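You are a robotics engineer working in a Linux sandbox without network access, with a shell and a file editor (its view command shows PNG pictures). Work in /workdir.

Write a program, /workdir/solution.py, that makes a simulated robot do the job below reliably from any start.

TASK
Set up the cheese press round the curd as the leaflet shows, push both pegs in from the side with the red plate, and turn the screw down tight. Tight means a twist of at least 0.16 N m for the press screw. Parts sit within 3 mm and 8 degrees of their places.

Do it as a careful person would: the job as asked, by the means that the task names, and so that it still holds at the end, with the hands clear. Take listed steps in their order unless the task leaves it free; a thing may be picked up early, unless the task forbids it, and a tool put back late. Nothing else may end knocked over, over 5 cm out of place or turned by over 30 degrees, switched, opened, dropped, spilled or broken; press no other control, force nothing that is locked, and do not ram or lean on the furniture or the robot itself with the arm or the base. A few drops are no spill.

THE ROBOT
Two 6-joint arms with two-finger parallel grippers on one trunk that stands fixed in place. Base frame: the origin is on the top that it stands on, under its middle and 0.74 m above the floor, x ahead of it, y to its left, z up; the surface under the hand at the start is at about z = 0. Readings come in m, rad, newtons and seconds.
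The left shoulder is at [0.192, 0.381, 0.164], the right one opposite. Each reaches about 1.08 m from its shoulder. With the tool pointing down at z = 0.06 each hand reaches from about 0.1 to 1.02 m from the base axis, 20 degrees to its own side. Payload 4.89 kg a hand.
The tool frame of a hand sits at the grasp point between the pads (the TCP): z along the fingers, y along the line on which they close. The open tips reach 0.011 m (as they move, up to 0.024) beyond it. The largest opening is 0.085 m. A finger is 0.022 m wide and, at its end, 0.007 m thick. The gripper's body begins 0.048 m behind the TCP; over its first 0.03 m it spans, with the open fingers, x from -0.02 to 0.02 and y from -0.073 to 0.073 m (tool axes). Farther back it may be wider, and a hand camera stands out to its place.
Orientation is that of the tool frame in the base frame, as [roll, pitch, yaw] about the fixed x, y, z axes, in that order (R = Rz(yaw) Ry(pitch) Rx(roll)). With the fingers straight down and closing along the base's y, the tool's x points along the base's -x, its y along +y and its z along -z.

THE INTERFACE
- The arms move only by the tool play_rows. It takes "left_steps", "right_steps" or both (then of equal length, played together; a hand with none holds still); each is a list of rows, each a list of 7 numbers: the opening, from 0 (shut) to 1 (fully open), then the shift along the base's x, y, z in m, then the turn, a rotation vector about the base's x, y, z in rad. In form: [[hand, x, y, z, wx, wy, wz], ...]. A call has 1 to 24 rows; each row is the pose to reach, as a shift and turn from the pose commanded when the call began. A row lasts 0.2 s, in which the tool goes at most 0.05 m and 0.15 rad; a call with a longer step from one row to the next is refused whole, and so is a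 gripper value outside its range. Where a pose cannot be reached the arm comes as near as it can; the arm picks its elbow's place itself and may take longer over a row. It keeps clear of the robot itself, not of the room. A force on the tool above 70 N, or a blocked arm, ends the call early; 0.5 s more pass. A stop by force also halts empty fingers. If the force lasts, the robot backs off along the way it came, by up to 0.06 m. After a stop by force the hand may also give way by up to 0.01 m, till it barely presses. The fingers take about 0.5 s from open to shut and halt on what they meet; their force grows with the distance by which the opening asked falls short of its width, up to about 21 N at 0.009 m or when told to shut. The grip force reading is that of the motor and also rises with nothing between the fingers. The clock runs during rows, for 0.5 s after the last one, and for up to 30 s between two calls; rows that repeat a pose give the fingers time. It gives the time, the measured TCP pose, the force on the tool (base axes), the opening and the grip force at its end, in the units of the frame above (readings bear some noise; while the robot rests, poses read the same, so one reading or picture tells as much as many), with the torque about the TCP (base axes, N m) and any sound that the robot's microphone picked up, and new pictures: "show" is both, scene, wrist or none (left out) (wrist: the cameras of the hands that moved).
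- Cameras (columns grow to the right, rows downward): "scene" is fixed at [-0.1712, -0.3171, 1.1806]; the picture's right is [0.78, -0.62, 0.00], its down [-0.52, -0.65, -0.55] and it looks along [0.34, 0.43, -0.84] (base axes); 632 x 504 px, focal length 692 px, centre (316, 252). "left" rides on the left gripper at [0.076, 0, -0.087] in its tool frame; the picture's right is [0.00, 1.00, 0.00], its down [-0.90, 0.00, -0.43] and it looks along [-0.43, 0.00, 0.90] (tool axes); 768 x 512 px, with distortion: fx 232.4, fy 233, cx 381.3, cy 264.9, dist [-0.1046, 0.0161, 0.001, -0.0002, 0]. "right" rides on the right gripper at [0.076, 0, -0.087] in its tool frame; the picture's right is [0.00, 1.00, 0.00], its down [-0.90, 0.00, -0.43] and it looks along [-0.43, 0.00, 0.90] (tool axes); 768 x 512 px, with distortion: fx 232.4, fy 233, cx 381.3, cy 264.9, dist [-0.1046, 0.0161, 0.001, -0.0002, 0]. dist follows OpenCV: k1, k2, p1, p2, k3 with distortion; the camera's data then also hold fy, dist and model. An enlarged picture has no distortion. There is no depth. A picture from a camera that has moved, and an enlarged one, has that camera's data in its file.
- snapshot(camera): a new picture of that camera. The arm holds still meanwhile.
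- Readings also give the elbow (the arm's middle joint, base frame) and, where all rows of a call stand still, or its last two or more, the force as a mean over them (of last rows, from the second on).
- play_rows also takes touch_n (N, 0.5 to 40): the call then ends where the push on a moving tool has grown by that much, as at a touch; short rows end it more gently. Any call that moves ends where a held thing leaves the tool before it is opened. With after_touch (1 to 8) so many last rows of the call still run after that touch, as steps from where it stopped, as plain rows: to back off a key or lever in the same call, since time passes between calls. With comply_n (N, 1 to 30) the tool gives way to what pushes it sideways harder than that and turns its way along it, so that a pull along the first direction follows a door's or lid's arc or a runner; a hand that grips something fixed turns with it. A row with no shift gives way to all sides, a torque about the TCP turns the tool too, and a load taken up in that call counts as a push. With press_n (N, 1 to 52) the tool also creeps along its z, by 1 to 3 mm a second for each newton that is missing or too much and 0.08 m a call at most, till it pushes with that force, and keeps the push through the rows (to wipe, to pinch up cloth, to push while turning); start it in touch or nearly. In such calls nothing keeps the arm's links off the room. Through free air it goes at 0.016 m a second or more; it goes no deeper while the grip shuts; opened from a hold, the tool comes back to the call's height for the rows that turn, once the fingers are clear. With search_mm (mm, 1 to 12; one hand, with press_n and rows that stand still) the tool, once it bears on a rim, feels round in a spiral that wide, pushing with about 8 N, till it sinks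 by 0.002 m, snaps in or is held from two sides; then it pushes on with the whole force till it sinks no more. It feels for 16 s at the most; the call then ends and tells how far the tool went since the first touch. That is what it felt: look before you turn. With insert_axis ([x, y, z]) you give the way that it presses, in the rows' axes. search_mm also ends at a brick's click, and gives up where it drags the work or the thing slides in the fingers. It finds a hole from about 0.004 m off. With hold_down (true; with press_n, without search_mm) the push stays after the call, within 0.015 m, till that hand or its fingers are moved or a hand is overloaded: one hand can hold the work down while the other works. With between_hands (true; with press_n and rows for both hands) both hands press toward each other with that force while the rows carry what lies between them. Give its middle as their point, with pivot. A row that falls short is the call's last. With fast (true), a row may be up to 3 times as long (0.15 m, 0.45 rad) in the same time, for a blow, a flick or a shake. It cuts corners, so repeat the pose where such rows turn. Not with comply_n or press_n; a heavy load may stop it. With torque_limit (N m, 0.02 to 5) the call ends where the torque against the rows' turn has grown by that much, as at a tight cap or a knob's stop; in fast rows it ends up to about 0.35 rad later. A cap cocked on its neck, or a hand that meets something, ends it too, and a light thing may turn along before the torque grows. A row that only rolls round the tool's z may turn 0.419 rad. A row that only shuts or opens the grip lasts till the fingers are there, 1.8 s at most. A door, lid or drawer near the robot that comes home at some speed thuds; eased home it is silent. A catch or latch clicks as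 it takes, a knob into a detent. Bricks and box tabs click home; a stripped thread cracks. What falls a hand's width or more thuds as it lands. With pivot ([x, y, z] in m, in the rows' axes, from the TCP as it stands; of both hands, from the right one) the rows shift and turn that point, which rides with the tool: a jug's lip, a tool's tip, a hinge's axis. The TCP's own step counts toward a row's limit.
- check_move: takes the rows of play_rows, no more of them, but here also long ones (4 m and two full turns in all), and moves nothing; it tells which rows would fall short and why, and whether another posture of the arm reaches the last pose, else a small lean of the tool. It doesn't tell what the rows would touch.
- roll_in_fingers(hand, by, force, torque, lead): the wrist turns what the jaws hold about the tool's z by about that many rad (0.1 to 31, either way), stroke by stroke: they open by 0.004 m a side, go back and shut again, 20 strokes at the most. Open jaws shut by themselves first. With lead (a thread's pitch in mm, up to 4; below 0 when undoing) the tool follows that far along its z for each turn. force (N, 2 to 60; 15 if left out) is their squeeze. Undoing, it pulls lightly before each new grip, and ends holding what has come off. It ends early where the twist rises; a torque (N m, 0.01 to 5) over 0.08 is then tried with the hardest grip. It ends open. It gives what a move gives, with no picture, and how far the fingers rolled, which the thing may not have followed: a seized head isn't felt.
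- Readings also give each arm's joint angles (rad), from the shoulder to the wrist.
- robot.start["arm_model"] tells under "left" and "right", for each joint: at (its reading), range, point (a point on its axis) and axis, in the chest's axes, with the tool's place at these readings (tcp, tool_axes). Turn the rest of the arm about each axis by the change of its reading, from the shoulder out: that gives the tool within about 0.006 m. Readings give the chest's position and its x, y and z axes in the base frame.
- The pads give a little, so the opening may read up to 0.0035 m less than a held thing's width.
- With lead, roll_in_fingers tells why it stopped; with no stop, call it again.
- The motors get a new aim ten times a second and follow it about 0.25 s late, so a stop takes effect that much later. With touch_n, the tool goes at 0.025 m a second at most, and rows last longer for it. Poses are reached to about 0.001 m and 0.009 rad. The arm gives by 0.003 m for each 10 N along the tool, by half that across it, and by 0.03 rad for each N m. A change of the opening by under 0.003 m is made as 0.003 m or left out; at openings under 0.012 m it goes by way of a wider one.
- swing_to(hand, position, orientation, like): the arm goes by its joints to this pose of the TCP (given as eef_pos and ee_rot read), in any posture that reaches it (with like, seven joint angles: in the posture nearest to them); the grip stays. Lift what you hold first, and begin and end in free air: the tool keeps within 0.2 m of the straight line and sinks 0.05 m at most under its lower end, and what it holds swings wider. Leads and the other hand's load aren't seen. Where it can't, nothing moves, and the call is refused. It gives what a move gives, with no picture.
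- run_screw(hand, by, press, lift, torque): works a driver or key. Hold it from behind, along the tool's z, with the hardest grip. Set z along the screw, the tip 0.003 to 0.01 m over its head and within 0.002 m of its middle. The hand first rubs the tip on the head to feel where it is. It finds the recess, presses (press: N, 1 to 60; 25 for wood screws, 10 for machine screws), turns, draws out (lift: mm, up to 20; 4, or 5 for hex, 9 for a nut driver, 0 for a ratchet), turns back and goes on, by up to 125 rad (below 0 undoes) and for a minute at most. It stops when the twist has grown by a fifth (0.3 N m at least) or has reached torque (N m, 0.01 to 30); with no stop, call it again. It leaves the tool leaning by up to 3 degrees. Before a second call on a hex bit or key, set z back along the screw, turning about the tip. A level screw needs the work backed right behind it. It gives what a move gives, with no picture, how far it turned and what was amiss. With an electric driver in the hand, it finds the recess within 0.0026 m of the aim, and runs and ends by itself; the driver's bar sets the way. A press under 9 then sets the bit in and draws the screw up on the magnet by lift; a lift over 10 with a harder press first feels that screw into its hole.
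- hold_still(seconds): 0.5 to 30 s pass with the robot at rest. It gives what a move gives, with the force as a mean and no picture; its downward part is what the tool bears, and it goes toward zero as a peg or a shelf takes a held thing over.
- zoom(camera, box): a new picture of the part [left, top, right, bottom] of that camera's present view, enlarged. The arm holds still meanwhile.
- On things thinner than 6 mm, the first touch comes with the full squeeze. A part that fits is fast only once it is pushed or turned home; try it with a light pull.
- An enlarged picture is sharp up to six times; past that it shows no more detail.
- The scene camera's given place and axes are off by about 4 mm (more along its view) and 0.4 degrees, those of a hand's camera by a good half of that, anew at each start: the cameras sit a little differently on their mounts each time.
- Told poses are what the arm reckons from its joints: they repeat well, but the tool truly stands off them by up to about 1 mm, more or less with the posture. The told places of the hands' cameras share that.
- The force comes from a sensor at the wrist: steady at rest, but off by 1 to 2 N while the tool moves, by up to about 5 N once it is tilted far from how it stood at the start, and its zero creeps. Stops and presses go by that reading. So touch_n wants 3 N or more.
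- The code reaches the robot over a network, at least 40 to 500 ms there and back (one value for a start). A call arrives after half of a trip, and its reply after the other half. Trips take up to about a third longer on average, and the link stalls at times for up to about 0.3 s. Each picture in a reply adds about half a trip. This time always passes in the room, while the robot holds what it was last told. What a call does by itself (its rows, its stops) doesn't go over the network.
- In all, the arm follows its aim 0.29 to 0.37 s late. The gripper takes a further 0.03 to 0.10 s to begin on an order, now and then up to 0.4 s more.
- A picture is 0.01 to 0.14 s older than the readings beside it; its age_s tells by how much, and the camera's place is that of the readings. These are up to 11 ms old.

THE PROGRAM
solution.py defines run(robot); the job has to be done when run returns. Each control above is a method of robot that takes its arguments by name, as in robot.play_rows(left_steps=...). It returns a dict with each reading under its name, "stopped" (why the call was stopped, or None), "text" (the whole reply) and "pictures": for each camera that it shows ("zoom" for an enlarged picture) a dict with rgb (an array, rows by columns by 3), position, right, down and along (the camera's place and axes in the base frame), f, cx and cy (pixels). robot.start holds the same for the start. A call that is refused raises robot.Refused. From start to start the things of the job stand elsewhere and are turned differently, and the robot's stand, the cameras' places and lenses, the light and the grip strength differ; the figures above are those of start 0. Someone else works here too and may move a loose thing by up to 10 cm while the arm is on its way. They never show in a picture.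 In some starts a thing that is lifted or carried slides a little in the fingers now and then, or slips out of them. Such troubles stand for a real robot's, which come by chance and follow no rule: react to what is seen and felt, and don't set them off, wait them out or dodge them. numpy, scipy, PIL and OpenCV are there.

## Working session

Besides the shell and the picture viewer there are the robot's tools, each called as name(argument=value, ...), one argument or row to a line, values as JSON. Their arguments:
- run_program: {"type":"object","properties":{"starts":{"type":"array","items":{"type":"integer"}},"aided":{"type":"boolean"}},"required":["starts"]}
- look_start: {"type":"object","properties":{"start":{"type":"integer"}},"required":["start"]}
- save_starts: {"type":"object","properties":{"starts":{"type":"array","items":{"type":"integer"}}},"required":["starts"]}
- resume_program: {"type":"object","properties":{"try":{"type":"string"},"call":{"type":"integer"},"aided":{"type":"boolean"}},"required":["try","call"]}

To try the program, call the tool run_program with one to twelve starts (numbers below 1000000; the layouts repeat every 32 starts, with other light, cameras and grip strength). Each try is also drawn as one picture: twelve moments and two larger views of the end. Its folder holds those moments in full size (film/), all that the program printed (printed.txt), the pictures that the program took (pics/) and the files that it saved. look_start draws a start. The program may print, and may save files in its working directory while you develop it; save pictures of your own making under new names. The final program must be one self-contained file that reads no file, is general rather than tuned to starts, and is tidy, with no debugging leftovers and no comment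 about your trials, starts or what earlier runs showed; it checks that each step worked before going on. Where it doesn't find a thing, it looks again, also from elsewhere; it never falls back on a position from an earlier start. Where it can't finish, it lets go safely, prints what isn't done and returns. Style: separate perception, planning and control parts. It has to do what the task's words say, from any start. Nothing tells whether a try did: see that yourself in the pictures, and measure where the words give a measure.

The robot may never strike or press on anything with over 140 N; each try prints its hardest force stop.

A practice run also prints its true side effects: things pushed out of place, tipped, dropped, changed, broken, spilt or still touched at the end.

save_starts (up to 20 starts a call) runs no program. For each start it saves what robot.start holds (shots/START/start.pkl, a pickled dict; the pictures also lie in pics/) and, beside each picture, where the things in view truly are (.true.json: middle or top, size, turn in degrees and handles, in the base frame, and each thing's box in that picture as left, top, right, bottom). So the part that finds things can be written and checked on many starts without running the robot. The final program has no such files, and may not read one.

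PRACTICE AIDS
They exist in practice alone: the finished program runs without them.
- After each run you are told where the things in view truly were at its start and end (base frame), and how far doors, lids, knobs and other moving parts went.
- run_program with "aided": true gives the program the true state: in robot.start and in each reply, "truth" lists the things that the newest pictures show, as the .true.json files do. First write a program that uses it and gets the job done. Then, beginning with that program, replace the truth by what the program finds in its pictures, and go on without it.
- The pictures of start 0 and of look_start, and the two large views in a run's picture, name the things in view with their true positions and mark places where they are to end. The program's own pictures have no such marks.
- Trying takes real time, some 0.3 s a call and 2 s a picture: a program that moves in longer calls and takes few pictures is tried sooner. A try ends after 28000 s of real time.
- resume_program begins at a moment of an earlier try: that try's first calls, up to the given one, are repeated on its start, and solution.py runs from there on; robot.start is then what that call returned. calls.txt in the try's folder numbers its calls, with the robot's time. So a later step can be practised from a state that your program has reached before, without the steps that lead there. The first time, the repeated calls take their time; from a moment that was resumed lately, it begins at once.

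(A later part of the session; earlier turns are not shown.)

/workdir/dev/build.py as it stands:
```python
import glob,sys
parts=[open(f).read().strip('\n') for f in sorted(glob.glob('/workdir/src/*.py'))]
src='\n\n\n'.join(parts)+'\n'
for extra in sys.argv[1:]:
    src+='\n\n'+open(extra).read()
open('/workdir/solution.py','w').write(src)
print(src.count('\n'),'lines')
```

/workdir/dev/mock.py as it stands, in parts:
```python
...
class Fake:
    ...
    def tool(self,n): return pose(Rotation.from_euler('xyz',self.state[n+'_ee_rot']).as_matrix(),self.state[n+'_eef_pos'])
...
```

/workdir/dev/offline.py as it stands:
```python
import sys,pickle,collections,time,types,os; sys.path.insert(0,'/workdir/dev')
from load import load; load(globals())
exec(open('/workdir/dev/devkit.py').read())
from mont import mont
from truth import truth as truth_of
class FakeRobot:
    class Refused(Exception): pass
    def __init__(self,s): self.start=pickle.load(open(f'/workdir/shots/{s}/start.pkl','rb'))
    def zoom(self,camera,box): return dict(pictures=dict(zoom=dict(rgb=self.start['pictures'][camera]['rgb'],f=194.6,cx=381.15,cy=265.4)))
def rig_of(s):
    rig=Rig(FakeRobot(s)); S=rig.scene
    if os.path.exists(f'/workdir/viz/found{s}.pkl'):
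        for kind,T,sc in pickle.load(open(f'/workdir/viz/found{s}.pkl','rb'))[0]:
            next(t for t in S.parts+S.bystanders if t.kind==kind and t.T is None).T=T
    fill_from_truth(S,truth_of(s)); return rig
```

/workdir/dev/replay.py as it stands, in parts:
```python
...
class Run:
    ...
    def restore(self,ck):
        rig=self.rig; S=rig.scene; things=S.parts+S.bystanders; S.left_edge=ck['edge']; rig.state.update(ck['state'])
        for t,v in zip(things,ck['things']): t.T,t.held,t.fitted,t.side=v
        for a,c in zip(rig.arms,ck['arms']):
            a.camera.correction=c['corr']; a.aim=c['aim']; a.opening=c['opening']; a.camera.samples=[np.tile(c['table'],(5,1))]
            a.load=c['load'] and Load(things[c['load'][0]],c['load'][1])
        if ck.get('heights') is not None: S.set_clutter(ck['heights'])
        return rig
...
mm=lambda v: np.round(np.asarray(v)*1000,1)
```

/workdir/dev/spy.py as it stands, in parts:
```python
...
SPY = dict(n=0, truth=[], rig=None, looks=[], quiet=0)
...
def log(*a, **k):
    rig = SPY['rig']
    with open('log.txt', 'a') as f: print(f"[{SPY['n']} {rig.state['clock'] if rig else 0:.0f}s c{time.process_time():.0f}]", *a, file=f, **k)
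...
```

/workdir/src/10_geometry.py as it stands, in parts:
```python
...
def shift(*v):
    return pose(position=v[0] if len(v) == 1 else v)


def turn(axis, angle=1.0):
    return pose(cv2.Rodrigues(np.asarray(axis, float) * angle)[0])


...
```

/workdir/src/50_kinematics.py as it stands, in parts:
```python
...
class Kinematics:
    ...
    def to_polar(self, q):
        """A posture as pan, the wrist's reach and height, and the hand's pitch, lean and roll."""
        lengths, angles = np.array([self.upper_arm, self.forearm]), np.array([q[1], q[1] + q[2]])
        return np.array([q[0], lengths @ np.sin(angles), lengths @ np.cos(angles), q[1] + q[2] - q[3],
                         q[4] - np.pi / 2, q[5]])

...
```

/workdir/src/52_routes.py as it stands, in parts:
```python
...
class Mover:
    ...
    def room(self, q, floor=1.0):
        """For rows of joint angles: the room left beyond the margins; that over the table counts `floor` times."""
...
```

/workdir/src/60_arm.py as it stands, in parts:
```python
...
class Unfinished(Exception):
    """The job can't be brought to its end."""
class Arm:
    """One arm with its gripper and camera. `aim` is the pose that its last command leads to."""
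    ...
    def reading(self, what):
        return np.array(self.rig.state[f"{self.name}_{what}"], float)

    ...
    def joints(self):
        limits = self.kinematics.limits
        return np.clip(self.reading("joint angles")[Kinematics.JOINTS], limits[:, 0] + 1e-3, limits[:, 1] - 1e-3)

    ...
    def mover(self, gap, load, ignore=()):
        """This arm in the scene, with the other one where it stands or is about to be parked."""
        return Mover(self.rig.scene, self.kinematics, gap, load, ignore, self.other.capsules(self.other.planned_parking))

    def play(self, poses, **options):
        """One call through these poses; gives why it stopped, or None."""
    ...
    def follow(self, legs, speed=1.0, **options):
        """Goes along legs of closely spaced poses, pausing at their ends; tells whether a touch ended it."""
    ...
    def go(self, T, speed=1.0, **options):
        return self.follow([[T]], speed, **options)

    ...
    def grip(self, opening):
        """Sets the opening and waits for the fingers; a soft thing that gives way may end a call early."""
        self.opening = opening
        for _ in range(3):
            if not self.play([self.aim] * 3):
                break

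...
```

```bash
cd /workdir && grep -vE "refit|found" runs/025_start3/log.txt | sed -e 's/np.float64//g' | cut -c1-420 | head -70
```

```text
[397 702s c2] == screw screw left cost 0.60 g0.00 w52/70 tilt 31 side 0 at [0.249 0.065 0.015] park -1.0
[402 713s c4]     relocate True
[405 716s c5]     relocate True
[407 722s c5]     go touch 5 -> False off[-0.4 -0.5 -0.1] F[-2.1  0.4  0. ] gap 69.7
[408 724s c5]     grip gap 52.1 f36.8
[411 727s c5]     held screw 0.77 d[ 1.3 -0.1  0.9] r[  2.  40. -19.] e[ 1.5  0.1 -0.5]
[413 733s c6] PEEK [325.1 201.5 300.5] [-2.1  1.1 -0.2] [-0.14 -0.15 -0.13] 52.1 [(' base', [362.0, 306.0, 21.0], -88.0), ('g peg', [354.0, 394.0, 182.0], -88.0), ('g peg', [362.0, 218.0, 182.0], -87.0), (' beam', [362.0, 305.0, 169.0], 92.0), ('screw', [340.0, 227.0, 265.0], 32.0)]
[415 737s c6] PEEK [351.4 302.3 300.1] [-1.9  0.1  0. ] [-0.03 -0.06 -0.04] 52.1 [(' base', [362.0, 306.0, 21.0], -88.0), ('g peg', [354.0, 394.0, 182.0], -88.0), ('g peg', [362.0, 218.0, 182.0], -87.0), (' beam', [362.0, 305.0, 169.0], 92.0), ('screw', [361.0, 305.0, 255.0], 104.0)]
[417 737s c6]     held screw 0.78 d[-1.3  0.   1.4] r[ 1.  5. -1.] e[ 2.6  0.6 -1.6]
[419 739s c6] PEEK [349.1 302.2 279.4] [-1.8  0.8 -0.5] [-0.09 -0.1  -0.13] 52.1 [(' base', [362.0, 306.0, 21.0], -88.0), ('g peg', [354.0, 394.0, 182.0], -88.0), ('g peg', [362.0, 218.0, 182.0], -87.0), (' beam', [362.0, 305.0, 169.0], 92.0), ('screw', [359.0, 305.0, 234.0], 104.0)]
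[421 739s c6]     held screw 0.81 d[0.  0.  0.5] r[ 1. 15. -1.] e[ 2.6  0.6 -1.7]
[423 741s c6] PEEK [347.9 301.9 277. ] [-2.3  1.   0.1] [-0.13 -0.09 -0.17] 52.1 [(' base', [362.0, 306.0, 21.0], -88.0), ('g peg', [354.0, 394.0, 182.0], -88.0), ('g peg', [362.0, 218.0, 182.0], -87.0), (' beam', [362.0, 305.0, 169.0], 92.0), ('screw', [358.0, 305.0, 232.0], 104.0)]
[425 746s c6] PEEK [348.1 301.5 229.1] [-2.3  1.7 -0.2] [-0.12 -0.14 -0.19] 52.1 [(' base', [362.0, 306.0, 21.0], -88.0), ('g peg', [350.0, 393.0, 182.0], -87.0), ('g peg', [358.0, 217.0, 182.0], -86.0), (' beam', [359.0, 305.0, 169.0], 92.0), ('screw', [359.0, 304.0, 184.0], 104.0)]
[427 748s c6] PEEK [348.2 301.2 228.6] [-2.3  0.7 -0.6] [-0.13 -0.04 -0.09] 52.1 [(' base', [362.0, 306.0, 21.0], -88.0), ('g peg', [350.0, 392.0, 183.0], -87.0), ('g peg', [358.0, 216.0, 182.0], -86.0), (' beam', [359.0, 304.0, 169.0], 92.0), ('screw', [359.0, 304.0, 184.0], 104.0)]
[427 748s c6]     go touch 4 -> True off[ 0.1 -0.4  6.4] F[-2.3  0.7 -0.6] gap 52.1
[427 748s c6]   pushed screw [-0.7  0.7  6.2]
[429 750s c6] PEEK [348.2 301.1 228.5] [-2.2  0.1  0.9] [-0.05 -0.08 -0.09] 60.8 [(' base', [362.0, 306.0, 21.0], -88.0), ('g peg', [353.0, 393.0, 182.0], -87.0), ('g peg', [361.0, 217.0, 182.0], -85.0), (' beam', [362.0, 305.0, 169.0], 92.0), ('screw', [362.0, 305.0, 183.0], 104.0)]
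[431 752s c6] PEEK [330.  296.8 244.9] [-1.8  0.3  0.5] [-0.05 -0.08 -0.1 ] 60.8 [(' base', [362.0, 306.0, 21.0], -88.0), ('g peg', [353.0, 393.0, 182.0], -87.0), ('g peg', [361.0, 217.0, 182.0], -85.0), (' beam', [362.0, 305.0, 169.0], 92.0), ('screw', [362.0, 305.0, 183.0], 104.0)]
[433 754s c6] PEEK [293.9 287.3 278.3] [-2.5  0.7  0.5] [-0.07 -0.16 -0.16] 60.8 [(' base', [362.0, 306.0, 21.0], -88.0), ('g peg', [353.0, 393.0, 182.0], -87.0), ('g peg', [361.0, 217.0, 182.0], -85.0), (' beam', [362.0, 305.0, 169.0], 92.0), ('screw', [362.0, 305.0, 183.0], 104.0)]
[434 754s c7]   seat screw True [0.5 0.9 6.1]
[434 754s c7] -- tighten 
[436 756s c7] PEEK [294.  287.2 278.2] [-2.5  0.7  0.5] [-0.06 -0.15 -0.15] 66.1 [(' base', [362.0, 306.0, 21.0], -88.0), ('g peg', [353.0, 393.0, 182.0], -87.0), ('g peg', [361.0, 217.0, 182.0], -85.0), (' beam', [362.0, 305.0, 169.0], 92.0), ('screw', [362.0, 305.0, 183.0], 104.0)]
[438 758s c7] PEEK [360.5 304.6 303.7] [-0.4 -0.1  0.3] [ 0.03 -0.05 -0.02] 66.1 [(' base', [362.0, 306.0, 21.0], -88.0), ('g peg', [353.0, 393.0, 182.0], -87.0), ('g peg', [361.0, 217.0, 182.0], -85.0), (' beam', [362.0, 305.0, 169.0], 92.0), ('screw', [362.0, 305.0, 183.0], 104.0)]
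[440 758s c7]   screw gap 8.9 e[ 0.5 -0.3 -2.7]
[442 761s c7] PEEK [361.1 304.3 255.6] [-0.3 -0.2  0.3] [ 0.05 -0.02  0.  ] 66.1 [(' base', [362.0, 306.0, 21.0], -88.0), ('g peg', [353.0, 393.0, 182.0], -87.0), ('g peg', [361.0, 217.0, 182.0], -85.0), (' beam', [362.0, 305.0, 169.0], 92.0), ('screw', [362.0, 305.0, 183.0], 104.0)]
[444 764s c7] PEEK [361.7 304.7 225.4] [-0.9 -1.   0.6] [ 0.15 -0.11  0.01] 66.1 [(' base', [362.0, 306.0, 21.0], -88.0), ('g peg', [353.0, 393.0, 182.0], -87.0), ('g peg', [361.0, 217.0, 182.0], -85.0), (' beam', [362.0, 305.0, 169.0], 92.0), ('screw', [362.0, 305.0, 183.0], 104.0)]
[444 764s c7]     go touch 5 -> False off[ 0.1  0.2 -0.2] F[-0.9 -1.   0.6] gap 66.1
[445 794s c7] clock: 794.2 | left_eef_pos: [0.3613, 0.3048, 0.2245] | left_ee_rot: [-3.134, -0.007, -2.85] | left_force: [-0.4, -0.3, -0.4] | left_mean force: [-0.42, -0.26, -0.36] | left_moment: [0.05, -0.05, -0.01] | left_finger_gap: 0.0736 | left_grasp_force: 0.0 | left_joint angles: [-0.07, -0.466, 0.0, 2.234, 1.763, 1.562, 0.222] | left_elbow: [-0.1301, 0.4, 0.5438] | right_eef_pos: [0.4017, -0.7043, 0.3415] | r
[446 794s c7] PEEK [361.3 304.8 224.5] [-0.4 -0.3 -0.4] [ 0.05 -0.05 -0.01] 73.6 [(' base', [362.0, 306.0, 21.0], -88.0), ('g peg', [353.0, 393.0, 182.0], -88.0), ('g peg', [360.0, 217.0, 182.0], -86.0), (' beam', [362.0, 305.0, 169.0], 92.0), ('screw', [362.0, 305.0, 181.0], 122.0)]
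[447 824s c7] clock: 824.5 | left_eef_pos: [0.3612, 0.3051, 0.2239] | left_ee_rot: [-3.128, -0.011, -2.562] | left_force: [-0.3, -0.6, 0.4] | left_mean force: [-0.3, -0.68, 0.49] | left_moment: [0.1, -0.02, 0.0] | left_finger_gap: 0.0736 | left_grasp_force: 0.1 | left_joint angles: [-0.079, -0.471, 0.0, 2.239, 1.766, 1.553, 0.501] | left_elbow: [-0.132, 0.3979, 0.5429] | right_eef_pos: [0.4017, -0.7043, 0.3415] | rig
[448 824s c7] PEEK [361.2 305.1 223.9] [-0.3 -0.6  0.4] [ 0.1  -0.02  0.  ] 73.6 [(' base', [362.0, 306.0, 21.0], -88.0), ('g peg', [353.0, 393.0, 182.0], -87.0), ('g peg', [360.0, 217.0, 182.0], -86.0), (' beam', [361.0, 305.0, 169.0], 92.0), ('screw', [361.0, 305.0, 180.0], 139.0)]
[449 845s c7] clock: 845.2 | left_eef_pos: [0.3617, 0.3055, 0.223] | left_ee_rot: [3.136, 0.019, 0.855] | left_force: [-0.5, -0.1, 0.2] | left_mean force: [-0.45, -0.17, 0.2] | left_moment: [0.04, -0.05, 0.01] | left_finger_gap: 0.0731 | left_grasp_force: 0.0 | left_joint angles: [-0.08, -0.464, 0.0, 2.236, 1.761, 1.553, -2.367] | left_elbow: [-0.129, 0.3981, 0.5439] | right_eef_pos: [0.4017, -0.7043, 0.3415] | right
[450 845s c7] PEEK [361.7 305.5 223. ] [-0.5 -0.1  0.2] [ 0.04 -0.05  0.01] 73.1 [(' base', [362.0, 306.0, 21.0], -88.0), ('g peg', [353.0, 393.0, 182.0], -87.0), ('g peg', [360.0, 217.0, 182.0], -88.0), (' beam', [361.0, 305.0, 169.0], 92.0), ('screw', [361.0, 305.0, 178.0], 157.0)]
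[451 875s c7] clock: 874.8 | left_eef_pos: [0.3621, 0.3065, 0.2233] | left_ee_rot: [-3.135, 0.018, 1.14] | left_force: [-0.6, 0.0, 0.2] | left_mean force: [-0.53, -0.12, 0.07] | left_moment: [0.01, -0.06, 0.0] | left_finger_gap: 0.0725 | left_grasp_force: 0.0 | left_joint angles: [-0.079, -0.459, 0.0, 2.231, 1.758, 1.56, -2.08] | left_elbow: [-0.127, 0.3981, 0.5452] | right_eef_pos: [0.4017, -0.7043, 0.3415] | right_
[452 875s c7] PEEK [362.1 306.5 223.3] [-0.6  0.   0.2] [ 0.01 -0.06  0.  ] 72.5 [(' base', [362.0, 306.0, 21.0], -88.0), ('g peg', [353.0, 393.0, 182.0], -89.0), ('g peg', [360.0, 218.0, 182.0], -87.0), (' beam', [362.0, 306.0, 169.0], 92.0), ('screw', [362.0, 306.0, 177.0], 176.0)]
[453 903s c8] clock: 903.3 | left_eef_pos: [0.3619, 0.3064, 0.2225] | left_ee_rot: [-3.129, 0.012, 1.417] | left_force: [-1.0, -0.6, -0.4] | left_mean force: [-1.05, -0.78, -0.25] | left_moment: [0.12, -0.11, -0.01] | left_finger_gap: 0.0717 | left_grasp_force: 0.0 | left_joint angles: [-0.075, -0.459, 0.0, 2.232, 1.759, 1.562, -1.801] | left_elbow: [-0.127, 0.3991, 0.5453] | right_eef_pos: [0.4017, -0.7043, 0.3415] 
[454 903s c8] PEEK [361.9 306.4 222.5] [-1.  -0.6 -0.4] [ 0.12 -0.11 -0.01] 71.7 [(' base', [362.0, 306.0, 21.0], -88.0), ('g peg', [353.0, 393.0, 182.0], -89.0), ('g peg', [360.0, 218.0, 182.0], -87.0), (' beam', [362.0, 306.0, 169.0], 92.0), ('screw', [362.0, 306.0, 175.0], -165.0)]
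[455 933s c8] clock: 932.6 | left_eef_pos: [0.3612, 0.3068, 0.2235] | left_ee_rot: [-3.117, 0.004, 1.701] | left_force: [-0.6, -0.4, -0.1] | left_mean force: [-0.83, -0.56, 0.3] | left_moment: [0.09, -0.07, 0.0] | left_finger_gap: 0.068 | left_grasp_force: 0.0 | left_joint angles: [-0.073, -0.452, 0.0, 2.225, 1.747, 1.567, -1.513] | left_elbow: [-0.125, 0.399, 0.546] | right_eef_pos: [0.4017, -0.7043, 0.3415] | right
[456 933s c8] PEEK [361.2 306.8 223.5] [-0.6 -0.4 -0.1] [ 0.09 -0.07  0.  ] 68.0 [(' base', [362.0, 306.0, 21.0], -88.0), ('g peg', [352.0, 393.0, 182.0], -88.0), ('g peg', [359.0, 217.0, 182.0], -88.0), (' beam', [361.0, 306.0, 169.0], 92.0), ('screw', [361.0, 306.0, 173.0], -141.0)]
[457 933s c8]   STOP roll_in_fingers the twist at the wrist rose to the torque asked for
[457 958s c8] clock: 958.1 | left_eef_pos: [0.361, 0.3076, 0.2242] | left_ee_rot: [3.126, -0.04, -2.511] | left_force: [-0.2, -1.1, 0.1] | left_mean force: [-0.3, -1.03, 0.19] | left_moment: [0.2, -0.01, -0.03] | left_finger_gap: 0.0672 | left_grasp_force: 0.1 | left_joint angles: [-0.079, -0.443, 0.0, 2.215, 1.728, 1.564, 0.55] | left_elbow: [-0.1211, 0.3989, 0.5479] | right_eef_pos: [0.4017, -0.7043, 0.3415] | righ
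[458 958s c8] PEEK [361.  307.6 224.2] [-0.2 -1.1  0.1] [ 0.2  -0.01 -0.03] 67.2 [(' base', [358.0, 308.0, 21.0], -99.0), ('g peg', [364.0, 396.0, 182.0], -98.0), ('g peg', [339.0, 222.0, 182.0], -99.0), (' beam', [358.0, 308.0, 169.0], 81.0), ('screw', [358.0, 308.0, 173.0], 94.0)]
[460 960s c8] PEEK [361.  307.6 224.2] [-0.2 -1.2  0.2] [ 0.21 -0.01 -0.03] 67.2 [(' base', [358.0, 308.0, 21.0], -99.0), ('g peg', [364.0, 396.0, 182.0], -98.0), ('g peg', [339.0, 222.0, 182.0], -99.0), (' beam', [358.0, 308.0, 169.0], 81.0), ('screw', [358.0, 308.0, 173.0], 94.0)]
[462 962s c8] PEEK [360.8 307.7 298.8] [-0.3  0.  -0.4] [ 0.02 -0.03 -0.02] 67.2 [(' base', [358.0, 308.0, 21.0], -99.0), ('g peg', [364.0, 396.0, 182.0], -98.0), ('g peg', [339.0, 222.0, 182.0], -99.0), (' beam', [358.0, 308.0, 169.0], 81.0), ('screw', [358.0, 308.0, 173.0], 94.0)]
[464 962s c8] TROUBLE the screw is not where it was put
[464 962s c8] -- look_again [0.362 0.305 0.179]
[466 967s c8] PEEK [346.6 457.  349.1] [-0.8  0.2 -0.3] [-0.01 -0.11  0.03] 67.2 [(' base', [358.0, 308.0, 21.0], -99.0), ('g peg', [364.0, 396.0, 182.0], -98.0), ('g peg', [339.0, 222.0, 182.0], -99.0), (' beam', [358.0, 308.0, 169.0], 81.0), ('screw', [358.0, 308.0, 173.0], 94.0)]
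[469 970s c8] PEEK [301.6 328.1 384.7] [-0.5 -0.3 -0.5] [ 0.07 -0.04 -0.02] 67.2 [(' base', [358.0, 308.0, 21.0], -99.0), ('g peg', [364.0, 396.0, 182.0], -98.0), ('g peg', [339.0, 222.0, 182.0], -99.0), (' beam', [358.0, 308.0, 169.0], 81.0), ('screw', [358.0, 308.0, 173.0], 94.0)]
[472 975s c8] PEEK [280.1 281.6 357.9] [-0.5 -0.1  0.4] [ 0.04 -0.01  0.  ] 67.2 [(' base', [358.0, 308.0, 21.0], -99.0), ('g peg', [364.0, 396.0, 182.0], -98.0), ('g peg', [339.0, 222.0, 182.0], -99.0), (' beam', [358.0, 308.0, 169.0], 81.0), ('screw', [358.0, 308.0, 173.0], 94.0)]
[474 980s c8] PEEK [259.1 224.3 349.2] [-0.2 -0.8  0. ] [0.13 0.03 0.02] 67.2 [(' base', [358.0, 308.0, 21.0], -99.0), ('g peg', [364.0, 396.0, 182.0], -98.0), ('g peg', [339.0, 222.0, 182.0], -99.0), (' beam', [358.0, 308.0, 169.0], 81.0), ('screw', [358.0, 308.0, 173.0], 94.0)]
[476 983s c8] PEEK [250.1 201.1 349.2] [-0.9  0.3  0.6] [-0.05 -0.02 -0.05] 67.2 [(' base', [358.0, 308.0, 21.0], -99.0), ('g peg', [364.0, 396.0, 182.0], -98.0), ('g peg', [339.0, 222.0, 182.0], -99.0), (' beam', [358.0, 308.0, 169.0], 81.0), ('screw', [358.0, 308.0, 173.0], 94.0)]
[479 986s c8] PEEK [107.2 432.8 320.5] [-2.9  0.8  0.3] [-0.06 -0.22  0.03] 67.2 [(' base', [358.0, 308.0, 21.0], -99.0), ('g peg', [364.0, 396.0, 182.0], -98.0), ('g peg', [339.0, 222.0, 182.0], -99.0), (' beam', [358.0, 308.0, 169.0], 81.0), ('screw', [358.0, 308.0, 173.0], 94.0)]
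[480 986s c13]     relocate_press True
[480 986s c14] -- push_home 
[482 994s c14] PEEK [107.  432.7 320.5] [-2.9  0.8 -0.5] [-0.09 -0.3   0.03] 0.0 [(' base', [358.0, 308.0, 21.0], -99.0), ('g peg', [364.0, 396.0, 182.0], -98.0), ('g peg', [339.0, 222.0, 182.0], -99.0), (' beam', [358.0, 308.0, 169.0], 81.0), ('screw', [358.0, 308.0, 173.0], 94.0)]
[482 994s c14]     grip gap 0.0 f25.4
[484 997s c14] PEEK [ 30.9 407.3 287.1] [-2.5 -0.5 -0.5] [ 0.09 -0.26 -0.06] 0.0 [(' base', [358.0, 308.0, 21.0], -99.0), ('g peg', [364.0, 396.0, 182.0], -98.0), ('g peg', [339.0, 222.0, 182.0], -99.0), (' beam', [358.0, 308.0, 169.0], 81.0), ('screw', [358.0, 308.0, 173.0], 94.0)]
[486 998s c14] PEEK [ 30.9 407.2 287.2] [-1.8 -0.1 -0.2] [ 0.04 -0.17 -0.06] 0.0 [(' base', [358.0, 308.0, 21.0], -99.0), ('g peg', [364.0, 396.0, 182.0], -98.0), ('g peg', [339.0, 222.0, 182.0], -99.0), (' beam', [358.0, 308.0, 169.0], 81.0), ('screw', [358.0, 308.0, 173.0], 94.0)]
[488 999s c14] PEEK [ 30.9 407.2 287.2] [-2.   0.1 -0.4] [ 0.03 -0.21 -0.09] 0.0 [(' base', [358.0, 308.0, 21.0], -99.0), ('g peg', [364.0, 396.0, 182.0], -98.0), ('g peg', [339.0, 222.0, 182.0], -99.0), (' beam', [358.0, 308.0, 169.0], 81.0), ('screw', [358.0, 308.0, 173.0], 94.0)]
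[490 1000s c14] PEEK [ 30.9 407.2 287.2] [-2.  -0.1 -0.1] [ 0.04 -0.19 -0.07] 0.0 [(' base', [358.0, 308.0, 21.0], -99.0), ('g peg', [364.0, 396.0, 182.0], -98.0), ('g peg', [339.0, 222.0, 182.0], -99.0), (' beam', [358.0, 308.0, 169.0], 81.0), ('screw', [358.0, 308.0, 173.0], 94.0)]
[492 1002s c15] PEEK [ 30.9 407.2 287.2] [-2.1  0.3 -0.4] [ 0.   -0.22 -0.11] 0.0 [(' base', [358.0, 308.0, 21.0], -99.0), ('g peg', [364.0, 396.0, 182.0], -98.0), ('g peg', [339.0, 222.0, 182.0], -99.0), (' beam', [358.0, 308.0, 169.0], 81.0), ('screw', [358.0, 308.0, 173.0], 94.0)]
[494 1004s c15] PEEK [ 30.9 407.2 287.2] [-1.9  0.  -0.4] [ 0.04 -0.2  -0.08] 0.0 [(' base', [358.0, 308.0, 21.0], -99.0), ('g peg', [364.0, 396.0, 182.0], -98.0), ('g peg', [339.0, 222.0, 182.0], -99.0), (' beam', [358.0, 308.0, 169.0], 81.0), ('screw', [358.0, 308.0, 173.0], 94.0)]
[496 1005s c15] PEEK [ 30.9 407.2 287.2] [-2.   0.1 -0.2] [ 0.01 -0.2  -0.09] 0.0 [(' base', [358.0, 308.0, 21.0], -99.0), ('g peg', [364.0, 396.0, 182.0], -98.0), ('g peg', [339.0, 222.0, 182.0], -99.0), (' beam', [358.0, 308.0, 169.0], 81.0), ('screw', [358.0, 308.0, 173.0], 94.0)]
[498 1007s c15] PEEK [ 30.9 407.2 287.2] [-2.   0.  -0.3] [ 0.02 -0.2  -0.08] 0.0 [(' base', [358.0, 308.0, 21.0], -99.0), ('g peg', [364.0, 396.0, 182.0], -98.0), ('g peg', [339.0, 222.0, 182.0], -99.0), (' beam', [358.0, 308.0, 169.0], 81.0), ('screw', [358.0, 308.0, 173.0], 94.0)]
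[500 1009s c15] PEEK [ 30.9 407.2 287.2] [-2.2 -0.1 -0.2] [ 0.03 -0.22 -0.08] 0.0 [(' base', [358.0, 308.0, 21.0], -99.0), ('g peg', [364.0, 396.0, 182.0], -98.0), ('g peg', [339.0, 222.0, 182.0], -99.0), (' beam', [358.0, 308.0, 169.0], 81.0), ('screw', [358.0, 308.0, 173.0], 94.0)]
[502 1010s c15] PEEK [ 30.9 407.2 287.2] [-2.1 -0.1 -0.3] [ 0.04 -0.21 -0.08] 0.0 [(' base', [358.0, 308.0, 21.0], -99.0), ('g peg', [364.0, 396.0, 182.0], -98.0), ('g peg', [339.0, 222.0, 182.0], -99.0), (' beam', [358.0, 308.0, 169.0], 81.0), ('screw', [358.0, 308.0, 173.0], 94.0)]
[504 1012s c15] PEEK [ 30.9 407.2 287.2] [-2.1  0.1 -0.3] [ 0.01 -0.21 -0.1 ] 0.0 [(' base', [358.0, 308.0, 21.0], -99.0), ('g peg', [364.0, 396.0, 182.0], -98.0), ('g peg', [339.0, 222.0, 182.0], -99.0), (' beam', [358.0, 308.0, 169.0], 81.0), ('screw', [358.0, 308.0, 173.0], 94.0)]
[506 1014s c15] PEEK [ 30.9 407.2 287.2] [-2.3  0.  -0.5] [ 0.03 -0.26 -0.09] 0.0 [(' base', [358.0, 308.0, 21.0], -99.0), ('g peg', [364.0, 396.0, 182.0], -98.0), ('g peg', [339.0, 222.0, 182.0], -99.0), (' beam', [358.0, 308.0, 169.0], 81.0), ('screw', [358.0, 308.0, 173.0], 94.0)]
[508 1016s c15] PEEK [ 30.9 407.2 287.2] [-2.1 -0.2 -0.2] [ 0.05 -0.2  -0.07] 0.0 [(' base', [358.0, 308.0, 21.0], -99.0), ('g peg', [364.0, 396.0, 182.0], -98.0), ('g peg', [339.0, 222.0, 182.0], -99.0), (' beam', [358.0, 308.0, 169.0], 81.0), ('screw', [358.0, 308.0, 173.0], 94.0)]
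[508 1016s c15]     go touch 4 -> False off[-297.2    5.2   81.2] F[-2.1 -0.2 -0.2] gap 0.0
```

```bash
cd /workdir && cat src/22_robot_shapes.py src/50_kinematics.py src/52_routes.py; grep -vE "PEEK" runs/025_start3/log.txt | tail -28 | cut -c1-200; sed -n 478,490p runs/025_start3/calls.txt
```

```text
# ======================================================================================
# The robot's own shape
# ======================================================================================

FULL_GAP = 0.0853
CAMERA_MOUNT = frame((0.0756, 0, -0.087), (-0.4307, 0, 0.9025), Y)
TOOL_DOWN = frame((0, 0, 0), -Z, -X)


def finger_reach(gap):
    """How far the finger tips stand beyond the tool's origin at an opening."""
    return 0.011 - 0.044 + np.sqrt(0.0575 ** 2 - (0.037 - (FULL_GAP - gap) / 2) ** 2)


def bar(a, b, width, thickness):
    """A link of the gripper, between two points (y, z) of the tool frame."""
    a, b = np.array([0, *a]), np.array([0, *b])
    half = np.array([width, thickness, thickness]) / 2
    return Block(-half, half + np.linalg.norm(b - a) * Z, radius=0.45 * thickness, place=frame(a, b - a, X))


def finger_pads(gap):
    y, tip = gap / 2, finger_reach(gap)
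    return [Block((-0.011, y, tip - 0.038), (0.011, y + 0.0073, tip), place=turn(Z, a)) for a in (0, np.pi)]


@lru_cache(None)
def gripper_body(gap_mm):
    """The gripper in the tool frame, for an opening in whole millimetres."""
    gap = gap_mm * MM
    y, tip, shut = gap / 2, finger_reach(gap), 1 - gap / FULL_GAP
    solids = finger_pads(gap)
    elbow = (0.063 - 0.012 * shut ** 1.5, -0.088 + 0.024 * shut)
    for a in (0, np.pi):
        solids.append(Block((-0.008, y + 0.007, tip - 0.045), (0.008, y + 0.0138, tip - 0.0065), place=turn(Z, a)))
    for s in (-1, 1):
        inner, outer = (s * (y + 0.0075), tip - 0.043), (s * (y + 0.026), tip - 0.051)
        solids += [bar(inner, (s * 0.013, -0.078), 0.036, 0.012), bar(inner, outer, 0.026, 0.012),
                   bar(outer, (s * elbow[0], elbow[1]), 0.027, 0.013)]
    solids += [Block((-0.017, -0.022, -0.075), (0.017, 0.022, -0.049)),
               Block((-0.02, -0.05, -0.095), (0.02, 0.05, -0.066), radius=0.012)]
    return Body(solids)


def spheres_in(block):
    """Spheres (x, y, z, radius) that fill a block."""
    radius = block.half.min()
    ticks = [np.linspace(lo + radius, hi - radius, int(np.ceil((hi - lo - 2 * radius) / (1.9 * radius) - 0.01)) + 1)
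             for lo, hi in zip(block.low, block.high)]
    centres = apply(block.place, list(itertools.product(*ticks)))
    return np.column_stack([centres, np.full(len(centres), radius)])


@lru_cache(None)
def hand_spheres(gap_mm):
    """Rows of (x, y, z, radius, margin) that stand for the gripper and its camera."""
    solids = gripper_body(gap_mm).solids
    corners = np.vstack([pad.corners() for pad in solids[:2]])
    groups = [(np.column_stack([corners, np.zeros(len(corners))]), MM),
              (np.vstack([spheres_in(s) for s in solids[:4]]), 1.2 * MM),
              (np.vstack([spheres_in(s) for s in solids[4:]]), 3 * MM),
              (np.array([[0, 0, -0.105, 0.04], [0, 0, -0.135, 0.043], [-0.042, 0, -0.105, 0.022],
                         [0.05, 0, -0.11, 0.02], [0.082, -0.01, -0.099, 0.024], [0.082, 0.01, -0.099, 0.024]]), 8 * MM)]
    return np.vstack([np.column_stack([rows, np.full(len(rows), margin)]) for rows, margin in groups])


def arm_capsules(kinematics, q):
    """The arm's links as (start, end, radius), from the shoulder to the wrist, for rows of joint angles."""
    c = kinematics.chain(q)
    side, link, elbow, wrist, knuckle = (c[k] for k in ("side", "link", "elbow", "wrist", "knuckle"))
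    base, tool_z = kinematics.base + 0 * side, c["tool"][:, :3, 2]
    offset = kinematics.shoulder_offset * side
    return [(base + 0.05 * side, base + 0.158 * side, 0.062), (base + offset, elbow + offset, 0.052),
            (elbow + 0.02 * side, elbow + 0.155 * side, 0.06), (elbow, wrist, 0.042),
            (wrist - 0.015 * side, wrist + 0.11 * side, 0.042), (knuckle - 0.11 * link, knuckle, 0.042),
            (knuckle - 0.02 * tool_z, knuckle + 0.085 * tool_z, 0.042)]


def stand_capsules(bases):
    """What of the robot never moves: the arms' columns and the camera pole between them."""
    found = [((0, 0, 0), (0, 0, 0.03), 0.05), ((-0.08, 0, 0.075), (0.025, 0, 0.075), 0.035),
             ((-0.01, 0, 0.08), (-0.2, 0, 0.9), 0.025)]
    for base in bases:
        found += [(base * [1, 1, 0], base * [1, 1, 0.1], 0.078), (base * [1, 1, 0.3], base + 0.012 * Z, 0.062)]
    return [Capsule(*c) for c in found]


class Capsule:
    """A round-ended rod in the base frame; it screens and collides like a body."""

    def __init__(self, start, end, thickness):
        self.start, self.span = np.ravel(start).astype(float), np.ravel(end) - np.ravel(start)
        self.thickness = thickness
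        self.middle = self.start + self.span / 2
        self.radius = np.linalg.norm(self.span) / 2 + thickness

    def depth(self, points, within=None):
        p = points - self.start
        p = p - np.clip(p @ self.span / (self.span @ self.span), 0, 1)[..., None] * self.span
        return np.sqrt(np.einsum("...i,...i", p, p)) - self.thickness
# ======================================================================================
# Planning: kinematics
# ======================================================================================


class Kinematics:
    """Closed-form kinematics of one arm; the left arm is the mirror image of the right."""

    JOINTS = [0, 1, 3, 4, 5, 6]

    def __init__(self, model, chest):
        point = np.array(model["point"])[self.JOINTS] + chest
        axis = np.array(model["axis"])[self.JOINTS]
        self.mirror = np.array([1.0, np.sign(axis[0, 2]), 1.0])
        self.limits = np.array(model["range"])[self.JOINTS] + [0.04, -0.04]
        self.base = point[0]
        across = axis[1] * self.mirror[1]
        self.shoulder_offset, self.elbow_offset, _, self.wrist_offset = (point[1:5] - self.base) @ across
        self.upper_arm = np.linalg.norm(np.cross(point[2] - point[1], across))
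        self.forearm = np.linalg.norm(np.cross(point[3] - point[2], across))
        self.wrist = abs((point[5] - point[4]) @ axis[4])
        self.hand = abs((np.array(model["tcp"]) + chest - point[4]) @ axis[5])

    def chain(self, q):
        """For rows of joint angles: named points and directions of the arm, and the tool's poses."""
        q = np.atleast_2d(q)
        cos, sin = (lambda a: np.cos(a)[:, None]), (lambda a: np.sin(a)[:, None])
        out, side = cos(q[:, 0]) * X + sin(q[:, 0]) * Y, cos(q[:, 0]) * Y - sin(q[:, 0]) * X
        pitch, lean = q[:, 1] + q[:, 2] - q[:, 3], q[:, 4] - np.pi / 2
        link = cos(pitch) * out - sin(pitch) * Z
        tool_z = -cos(lean) * (sin(pitch) * out + cos(pitch) * Z) - sin(lean) * side
        tool_x = -cos(q[:, 5]) * link - sin(q[:, 5]) * np.cross(tool_z, link)
        elbow = self.upper_arm * (sin(q[:, 1]) * out + cos(q[:, 1]) * Z)
        wrist = elbow + self.forearm * (sin(q[:, 1] + q[:, 2]) * out + cos(q[:, 1] + q[:, 2]) * Z)
        knuckle = wrist + self.wrist_offset * side + self.wrist * link
        side, link, tool_z, tool_x, elbow, wrist, knuckle = (
            v * self.mirror for v in (side, link, tool_z, tool_x, elbow, wrist, knuckle))
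        T = np.tile(np.eye(4), (len(q), 1, 1))
        T[:, :3] = np.stack([tool_x, np.cross(tool_z, tool_x), tool_z, self.base + knuckle + self.hand * tool_z], -1)
        return dict(side=side, link=link, elbow=self.base + elbow, wrist=self.base + wrist,
                    knuckle=self.base + knuckle, tool=T)

    def forward(self, q):
        return self.chain(q)["tool"][0]

    def solve(self, poses):
        """Joint angles, elbow up, for one or more tool poses; NaN where there are none."""
        T = np.reshape(poses, (-1, 4, 4))
        tool_x, tool_z = T[:, :3, 0] * self.mirror, T[:, :3, 2] * self.mirror
        knuckle = (T[:, :3, 3] - self.base) * self.mirror - self.hand * tool_z
        dot = lambda a, b: np.sum(a * b, -1)
        with np.errstate(invalid="ignore", divide="ignore"):
            pan = wrap(np.arctan2(knuckle[:, 1], knuckle[:, 0])
                       - np.arcsin(self.wrist_offset / np.hypot(knuckle[:, 0], knuckle[:, 1])))
            out = np.outer(np.cos(pan), X) + np.outer(np.sin(pan), Y)
            lean = np.arcsin(np.clip(-dot(tool_z, np.cross(Z, out)), -1, 1))
            pitch = np.arctan2(-dot(tool_z, out), -tool_z[:, 2])
            link = np.cos(pitch)[:, None] * out - np.outer(np.sin(pitch), Z)
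            wrist = knuckle - self.wrist * link
            roll = np.arctan2(-dot(tool_x, np.cross(tool_z, link)), -dot(tool_x, link))
        q = self.from_polar(np.column_stack([pan, dot(wrist, out), wrist[:, 2], pitch, lean, roll]))
        return q if np.ndim(poses) == 3 else q[0]

    def to_polar(self, q):
        """A posture as pan, the wrist's reach and height, and the hand's pitch, lean and roll."""
        lengths, angles = np.array([self.upper_arm, self.forearm]), np.array([q[1], q[1] + q[2]])
        return np.array([q[0], lengths @ np.sin(angles), lengths @ np.cos(angles), q[1] + q[2] - q[3],
                         q[4] - np.pi / 2, q[5]])

    def from_polar(self, rows):
        pan, far, high, pitch, lean, roll = rows.T
        with np.errstate(invalid="ignore"):
            elbow = np.arccos((far ** 2 + high ** 2 - self.upper_arm ** 2 - self.forearm ** 2)
                              / (2 * self.upper_arm * self.forearm))
            shoulder = np.arctan2(far, high) - np.arctan2(self.forearm * np.sin(elbow),
                                                          self.upper_arm + self.forearm * np.cos(elbow))
            q = np.column_stack([pan, shoulder, elbow, shoulder + elbow - pitch, lean + np.pi / 2, roll])
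            usable = np.all((q > self.limits[:, 0]) & (q < self.limits[:, 1]), 1) & (elbow > 0.3) & (np.abs(lean) < 1.25)
        q[~usable] = np.nan
        return q

    def sweep(self, a, b):
        """Closely spaced joint angles from one polar posture to another."""
        travel = np.abs(b - a) @ [max(a[1], b[1]) + 0.2, 1, 1, 0.35, 0.35, 0.12]
        return self.from_polar(a + np.linspace(0, 1, int(travel / 0.012) + 2)[:, None] * (b - a))
# ======================================================================================
# Planning: clearance and routes
# ======================================================================================

Load = namedtuple("Load", "thing T")


@lru_cache(None)
def load_spheres(kind):
    points = BODIES[kind].skin(7 * MM)[0]
    points = points[np.linspace(0, len(points) - 1, min(len(points), 140)).astype(int)]
    return np.column_stack([points, np.zeros(len(points)), np.full(len(points), 0.5 * MM)])


class Mover:
    """One arm with a given opening and load, checked against the scene."""

    LINK_SPHERES = (4, 12, 4, 12, 5, 4, 4)
    LINK_MARGINS = np.repeat([0.004, 0.01, 0.012, 0.012, 0.012, 0.012, 0.012], LINK_SPHERES)

    def __init__(self, scene, kinematics, gap, load=None, ignore=(), others=()):
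        self.scene, self.kinematics, self.others = scene, kinematics, list(others)
        self.ignore = set(ignore) | ({load.thing} if load else set())
        self.hand = hand_spheres(round(gap / MM))
        if load:
            carried = load_spheres(load.thing.kind)
            self.hand = np.vstack([self.hand, np.column_stack([apply(load.T, carried[:, :3]), carried[:, 3:]])])

    def spheres(self, q):
        """Centres (pose, sphere, 3), radii and margins of the spheres that stand for arm, hand and load."""
        centres, radii = [], []
        for (start, end, radius), n in zip(arm_capsules(self.kinematics, q), self.LINK_SPHERES):
            centres.append(start[:, None] + np.linspace(0, 1, n)[:, None] * (end - start)[:, None])
            radii += [radius] * n
        tool = self.kinematics.chain(q)["tool"]
        centres.append(np.einsum("nij,sj->nsi", tool[:, :3, :3], self.hand[:, :3]) + tool[:, None, :3, 3])
        return (np.concatenate(centres, 1), np.append(radii, self.hand[:, 3]),
                np.append(self.LINK_MARGINS, self.hand[:, 4]))

    def room(self, q, floor=1.0):
        """For rows of joint angles: the room left beyond the margins; that over the table counts `floor` times."""
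        q = np.atleast_2d(q)
        room = np.full(len(q), -1.0)
        usable = ~np.isnan(q).any(1)
        if not usable.any():
            return room
        centres, radii, margins = self.spheres(q[usable])
        needed = radii + margins
        free = self.scene.distance(centres, needed + 0.03, self.ignore) - needed
        free = np.minimum(free, floor * (centres[..., 2] - needed))
        links = np.cumsum(self.LINK_SPHERES)
        for capsule in self.scene.stand:
            free[:, links[2]:] = np.minimum(free, capsule.depth(centres) - needed - 0.004)[:, links[2]:]
        for capsule in self.others:
            free = np.minimum(free, capsule.depth(centres) - needed - 0.015)
        inner, outer = slice(0, links[1]), slice(links[4], None)
        between = np.linalg.norm(centres[:, outer, None] - centres[:, None, inner][:, :, ::2], axis=-1)
        free[:, outer] = np.minimum(free[:, outer], (between - radii[inner][::2]).min(2) - needed[outer] - 0.004)
        forearm, hand = slice(links[2], links[3]), slice(links[6], None)
        between = np.linalg.norm(centres[:, hand, None] - centres[:, None, forearm][:, :, 3::2], axis=-1)
        free[:, hand] = np.minimum(free[:, hand], between.min(2) - radii[links[2]] - needed[hand])
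        room[usable] = free.min(1)
        return room

    def room_on(self, lines):
        """The least room on each line of tool poses; negative also where a joint would have to jump."""
        q = self.kinematics.solve(lines.reshape(-1, 4, 4)).reshape(*lines.shape[:2], 6)
        room = np.where(np.abs(np.diff(q, axis=1, prepend=q[:, :1])).max((1, 2)) < 0.5, 1.0, -1.0)
        for steps in (q[:, :1], q[:, 1:]):
            live = room >= 0
            if live.any() and steps.shape[1]:
                room[live] = np.minimum(room[live], self.room(steps[live].reshape(-1, 6), 8).reshape(live.sum(), -1).min(1))
        return room

    def route(self, start, goal, spare=(0.02, 0.008, 0.0), thorough=True):
        """Legs (arrays of joint angles) that lead from one posture to another, low and with room to spare."""
        k = self.kinematics
        a, b = k.to_polar(start), k.to_polar(goal)
        end_room = self.room([start, goal])

        def clear(legs, wanted):
            q = np.vstack(legs)
            if np.isnan(q).any():
                return False
            tool = k.chain(q)["tool"][:, :3, 3]
            limit = np.full(len(q), wanted)
            for end, room in zip((0, -1), end_room):
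                away = np.linalg.norm(tool - tool[end], axis=1) + 0.1 * np.abs(q - q[end]).max(1)
                limit = np.minimum(limit, min(room, 0.004) - MM + 0.2 * np.maximum(away - 0.03, 0))
            return all((self.room(q[s]) >= limit[s]).all() for s in (slice(3, None, 6), slice(None)))

        def raised(c, high, far=None):
            c = c.copy()
            c[2] = max(c[2], high)
            c[1] = min(c[1] if far is None else far, np.sqrt(max(0.79 ** 2 - c[2] ** 2, 0)))
            return c

        def candidates():
            yield [a, b]
            heights = min(a[2], b[2]) + np.array([0.04, 0.08, 0.12, 0.16, 0.2, 0.25, 0.3, 0.36])
            for high in heights:
                yield [a, raised(a, high), raised(b, high), b]
            for high, far in itertools.product(heights[1::2], (0.35, 0.5, 0.22)):
                yield [a, raised(a, high), raised(a, high, far), raised(b, high, far), raised(b, high), b]
            rng = np.random.default_rng(0)
            for _ in range(40 * thorough):
                via = raised(a + rng.uniform(-0.2, 1.2, 6) * (b - a), rng.uniform(0.25, 0.5), rng.uniform(0.2, 0.6))
                yield [a, raised(a, a[2] + rng.uniform(0, 0.25)), via, raised(b, b[2] + rng.uniform(0, 0.25)), b]

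        for wanted in spare:
            for corners in candidates():
                legs = [k.sweep(c, d) for c, d in zip(corners, corners[1:]) if np.abs(c - d).max() > 1e-4]
                if not legs or clear(legs, wanted):
                    return legs
        return None
[532 1044s c15] -- look_again [0.367 0.396 0.183]
[550 1070s c17]     refit screw 0.24 v3 d[0. 0. 0.] r0 e[-0.2 -0.4  6.6]
[550 1070s c17]     refit saucer 0.69 v4 d[-1.4  0.2 -0.4] r13 
[550 1070s c18] -- push_home 
[552 1074s c18]     grip gap 0.0 f25.5
[560 1087s c18]     go touch 4 -> False off[-0.5  0.3  0.3] F[-1.4 -0.8  0.4] gap 0.0
[565 1091s c18]     refit post 0.69 v1 d[0.4 0.3 0. ] r22 e[-1.7  1.2  1.4]
[565 1091s c18]     refit beam 0.86 v1 d[-0.1 -0.5  0.1] r4 e[-0.7 -0.5 -0.2]
[565 1091s c18]     refit peg 0.82 v1 d[ 0.2 -0.5  0. ] r7 e[-0.4 -0.9  0.4]
[565 1091s c18]   peg gap 0.1
[565 1091s c18] -- push_home 
[567 1092s c18]     grip gap 0.0 f25.8
[573 1101s c18]     go touch 4 -> False off[-0.3  0.2 -0.3] F[-2.  -0.9  0.6] gap 0.0
[578 1104s c18]     refit post 0.73 v1 d[1.  0.3 0. ] r27 e[0.5 0.7 0.9]
[578 1104s c19]     refit beam 0.78 v1 d[0.2 0.5 0.1] r6 e[-0.5  0.  -0.2]
[578 1104s c19]     refit peg 0.86 v1 d[ 0.3 -0.2  0. ] r5 e[-0.5 -0.7  0.4]
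[578 1104s c19]   peg gap 0.3
[578 1104s c19] -- tighten 
[584 1108s c19]     refit beam 0.95 v2 d[ 0.1 -0.2  0.3] r2 e[-0.4 -0.2  0.1]
[584 1108s c19]   screw gap -1.9 e[ 0.5 -0.1 -2.8]
[588 1114s c19]     go touch 5 -> False off[ 0.2 -0.4 -0.2] F[-0.2 -0.5 -0.4] gap 65.5
[589 1114s c19]   STOP roll_in_fingers the twist at the wrist rose to the torque asked for
[589 1126s c19] clock: 1126.0 | left_eef_pos: [0.3577, 0.3081, 0.2165] | left_ee_rot: [3.142, 0.002, 3.049] | left_force: [-0.5, -0.4, 0.3] | left_mean force: [-0.55, -0.46, 0.07] | left_moment: [0.09
[596 1130s c20]     refit beam 0.92 v2 d[-0.4 -0.2  0.2] r1 e[-0.8 -0.4  0.3]
[596 1130s c20]   screw gap -2.1 e[ 0.4 -0.2 -3. ]
[596 1130s c20] -- look_again [0.357 0.308 0.169]
[614 1156s c21]     refit screw 0.56 v4 d[-1.   0.6  0.9] r1 e[-0.1 -0.  -2.2]
[620 1171s c23] END
478 986.2 s play_rows
479 986.3 s snapshot
480 986.4 s zoom
481 993.8 s play_rows
482 993.9 s snapshot
483 996.6 s play_rows
484 996.7 s snapshot
485 997.7 s play_rows
486 997.8 s snapshot
487 998.8 s play_rows
488 998.9 s snapshot
489 999.9 s play_rows
490 1000.0 s snapshot
```

```bash
cd /workdir && grep -vE "PEEK" runs/025_start3/log.txt | sed -n '/^\[508/,/^\[532/p' | cut -c1-200; cat > /tmp/a.py <<'E'
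exec(open('/workdir/dev/replay.py').read())
R=Run('025_start3')
for l in R.looks:
    if 470<l['n']<530:
        R.restore(l); a=R.rig.arms[0]; m=a.mover(a.gap,None); print(l['n'],np.round(a.joints,2),mm(a.tool[:3,3]),np.round(a.tool[:3,2],2),m.room(a.joints), np.round(a.kinematics.to_polar(a.joints),2))
print(a.kinematics.limits)
E
python /tmp/a.py; ls runs/025_start3/film
```

```text
[508 1016s c15]     go touch 4 -> False off[-297.2    5.2   81.2] F[-2.1 -0.2 -0.2] gap 0.0
[515 1020s c15]     refit post 0.88 v1 d[-2.1  0.1 -0.1] r43 e[-2.1  0.5  1.3]
[515 1020s c15]     refit beam 0.86 v1 d[-0.8 -0.  -0.1] r4 e[-1.2  0.  -0.2]
[515 1020s c15]     refit peg 0.88 v1 d[-4.4  0.7 -0.1] r4 e[-0.7  0.2  0.6]
[515 1020s c15]   peg gap 3.3
[515 1020s c15] -- push_home 
[517 1022s c15]     grip gap 0.0 f25.7
[527 1040s c15]     go touch 4 -> False off[-15.1   0.7   1.2] F[-0.8 -0.5 -0.2] gap 0.0
[532 1044s c15]     refit post 0.62 v1 d[0.5 0.5 0. ] r0 e[-1.6  1.   1.3]
477 [ 0.8  -0.44  1.96  1.42  2.08 -2.7 ] [250.1 201.1 349.2] [ 0.29  0.4  -0.87] [0.06645614] [ 0.8   0.21  0.41  0.1   0.51 -2.7 ]
480 [ 2.65 -1.08  2.19  0.52  2.21 -1.14] [107.2 432.8 320.5] [ 0.68 -0.31 -0.66] [0.01834098] [ 2.65 -0.02  0.37  0.59  0.64 -1.14]
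515 [ 0.68 -1.34  2.3   1.05  2.17 -1.74] [ 81.3 405.7 296.3] [ 0.41  0.39 -0.82] [0.02897375] [ 0.68 -0.09  0.32 -0.09  0.6  -1.74]
[[-2.92706  2.92706]
 [-1.61806  1.91477]
 [ 0.07491  2.82234]
 [-1.11192  4.72475]
 [-2.92706  2.92706]
 [-3.01433  3.01433]]
00_0s.png
01_747s.png
02_1000s.png
03_1020s.png
04_1059s.png
05_1082s.png
06_1101s.png
07_1114s.png
08_1136s.png
09_1145s.png
10_1161s.png
11_1171s.png
```

```bash
cd /workdir && cat > /tmp/r.py <<'E'
RESUME=('024_start3',423)
E
cat > /tmp/x.py <<'E'
def _peek(arm, tag=''):
    t = arm.rig.robot.snapshot(camera='scene')
    s = [(mm(u['centre']).tolist(), u['yaw']) for u in t['truth'] if u['name'] in ('cheese press base', 'press screw', 'locking peg')]
    log('PEEK', tag, mm(arm.tool[:3, 3]), arm.reading('force'), arm.reading('moment'), f'{arm.gap*1000:.1f}', s)
def _roll(self, angle, torque, pitch):
    arm = self
    def rolled(T, a): return T @ shift(0, 0, a * pitch / 2 / np.pi) @ turn(Z, a)
    def back():
        arm.grip(0.066); q = arm.joints[5]; sign = 1 if arm.name == 'left' else -1
        T = arm.aim; a = -2.5 - sign * q * SIGN[0]
        arm.follow([[T @ turn(Z, b) for b in np.linspace(0, a, 20)[1:]]]); arm.grip(0)
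    q0 = arm.joints[5]; arm.go(arm.aim @ turn(Z, 0.1)); SIGN = [np.sign(arm.joints[5] - q0)]; log('sign', SIGN, arm.name)
    total = 0
    for k in range(7):
        back(); T = arm.aim
        for j in (0, 1):
            poses = [rolled(T, a) for a in 2.5 * j + np.linspace(0, 2.5, 11)[1:]]
            st = arm.play(poses, torque_limit=0.1); total += 2.5
            log(st, total); 
            if st: break
        _peek(arm, f'{total}')
    back(); step = 0.15
    for k in range(110):
        if arm.joints[5] * SIGN[0] > 2.6: back()
        T = rolled(arm.aim, step); arm.play([T, T, T]); total += step; m = arm.reading('moment')[2]
        log(f'{total:.2f}', arm.reading('moment'), arm.reading('force'), f'{arm.joints[5]:.3f}')
        if abs(m) > 0.06: step = 0.03; _peek(arm); SPY['c'] = SPY.get('c', 0) + 1
        if abs(m) > 1.2 or SPY.get('c', 0) > 22: break
    arm.grip(0.066); _peek(arm); raise Unfinished('test')
Arm.roll = _roll
E
python dev/build.py /tmp/r.py dev/spy.py /tmp/x.py
```

```text
2711 lines
```

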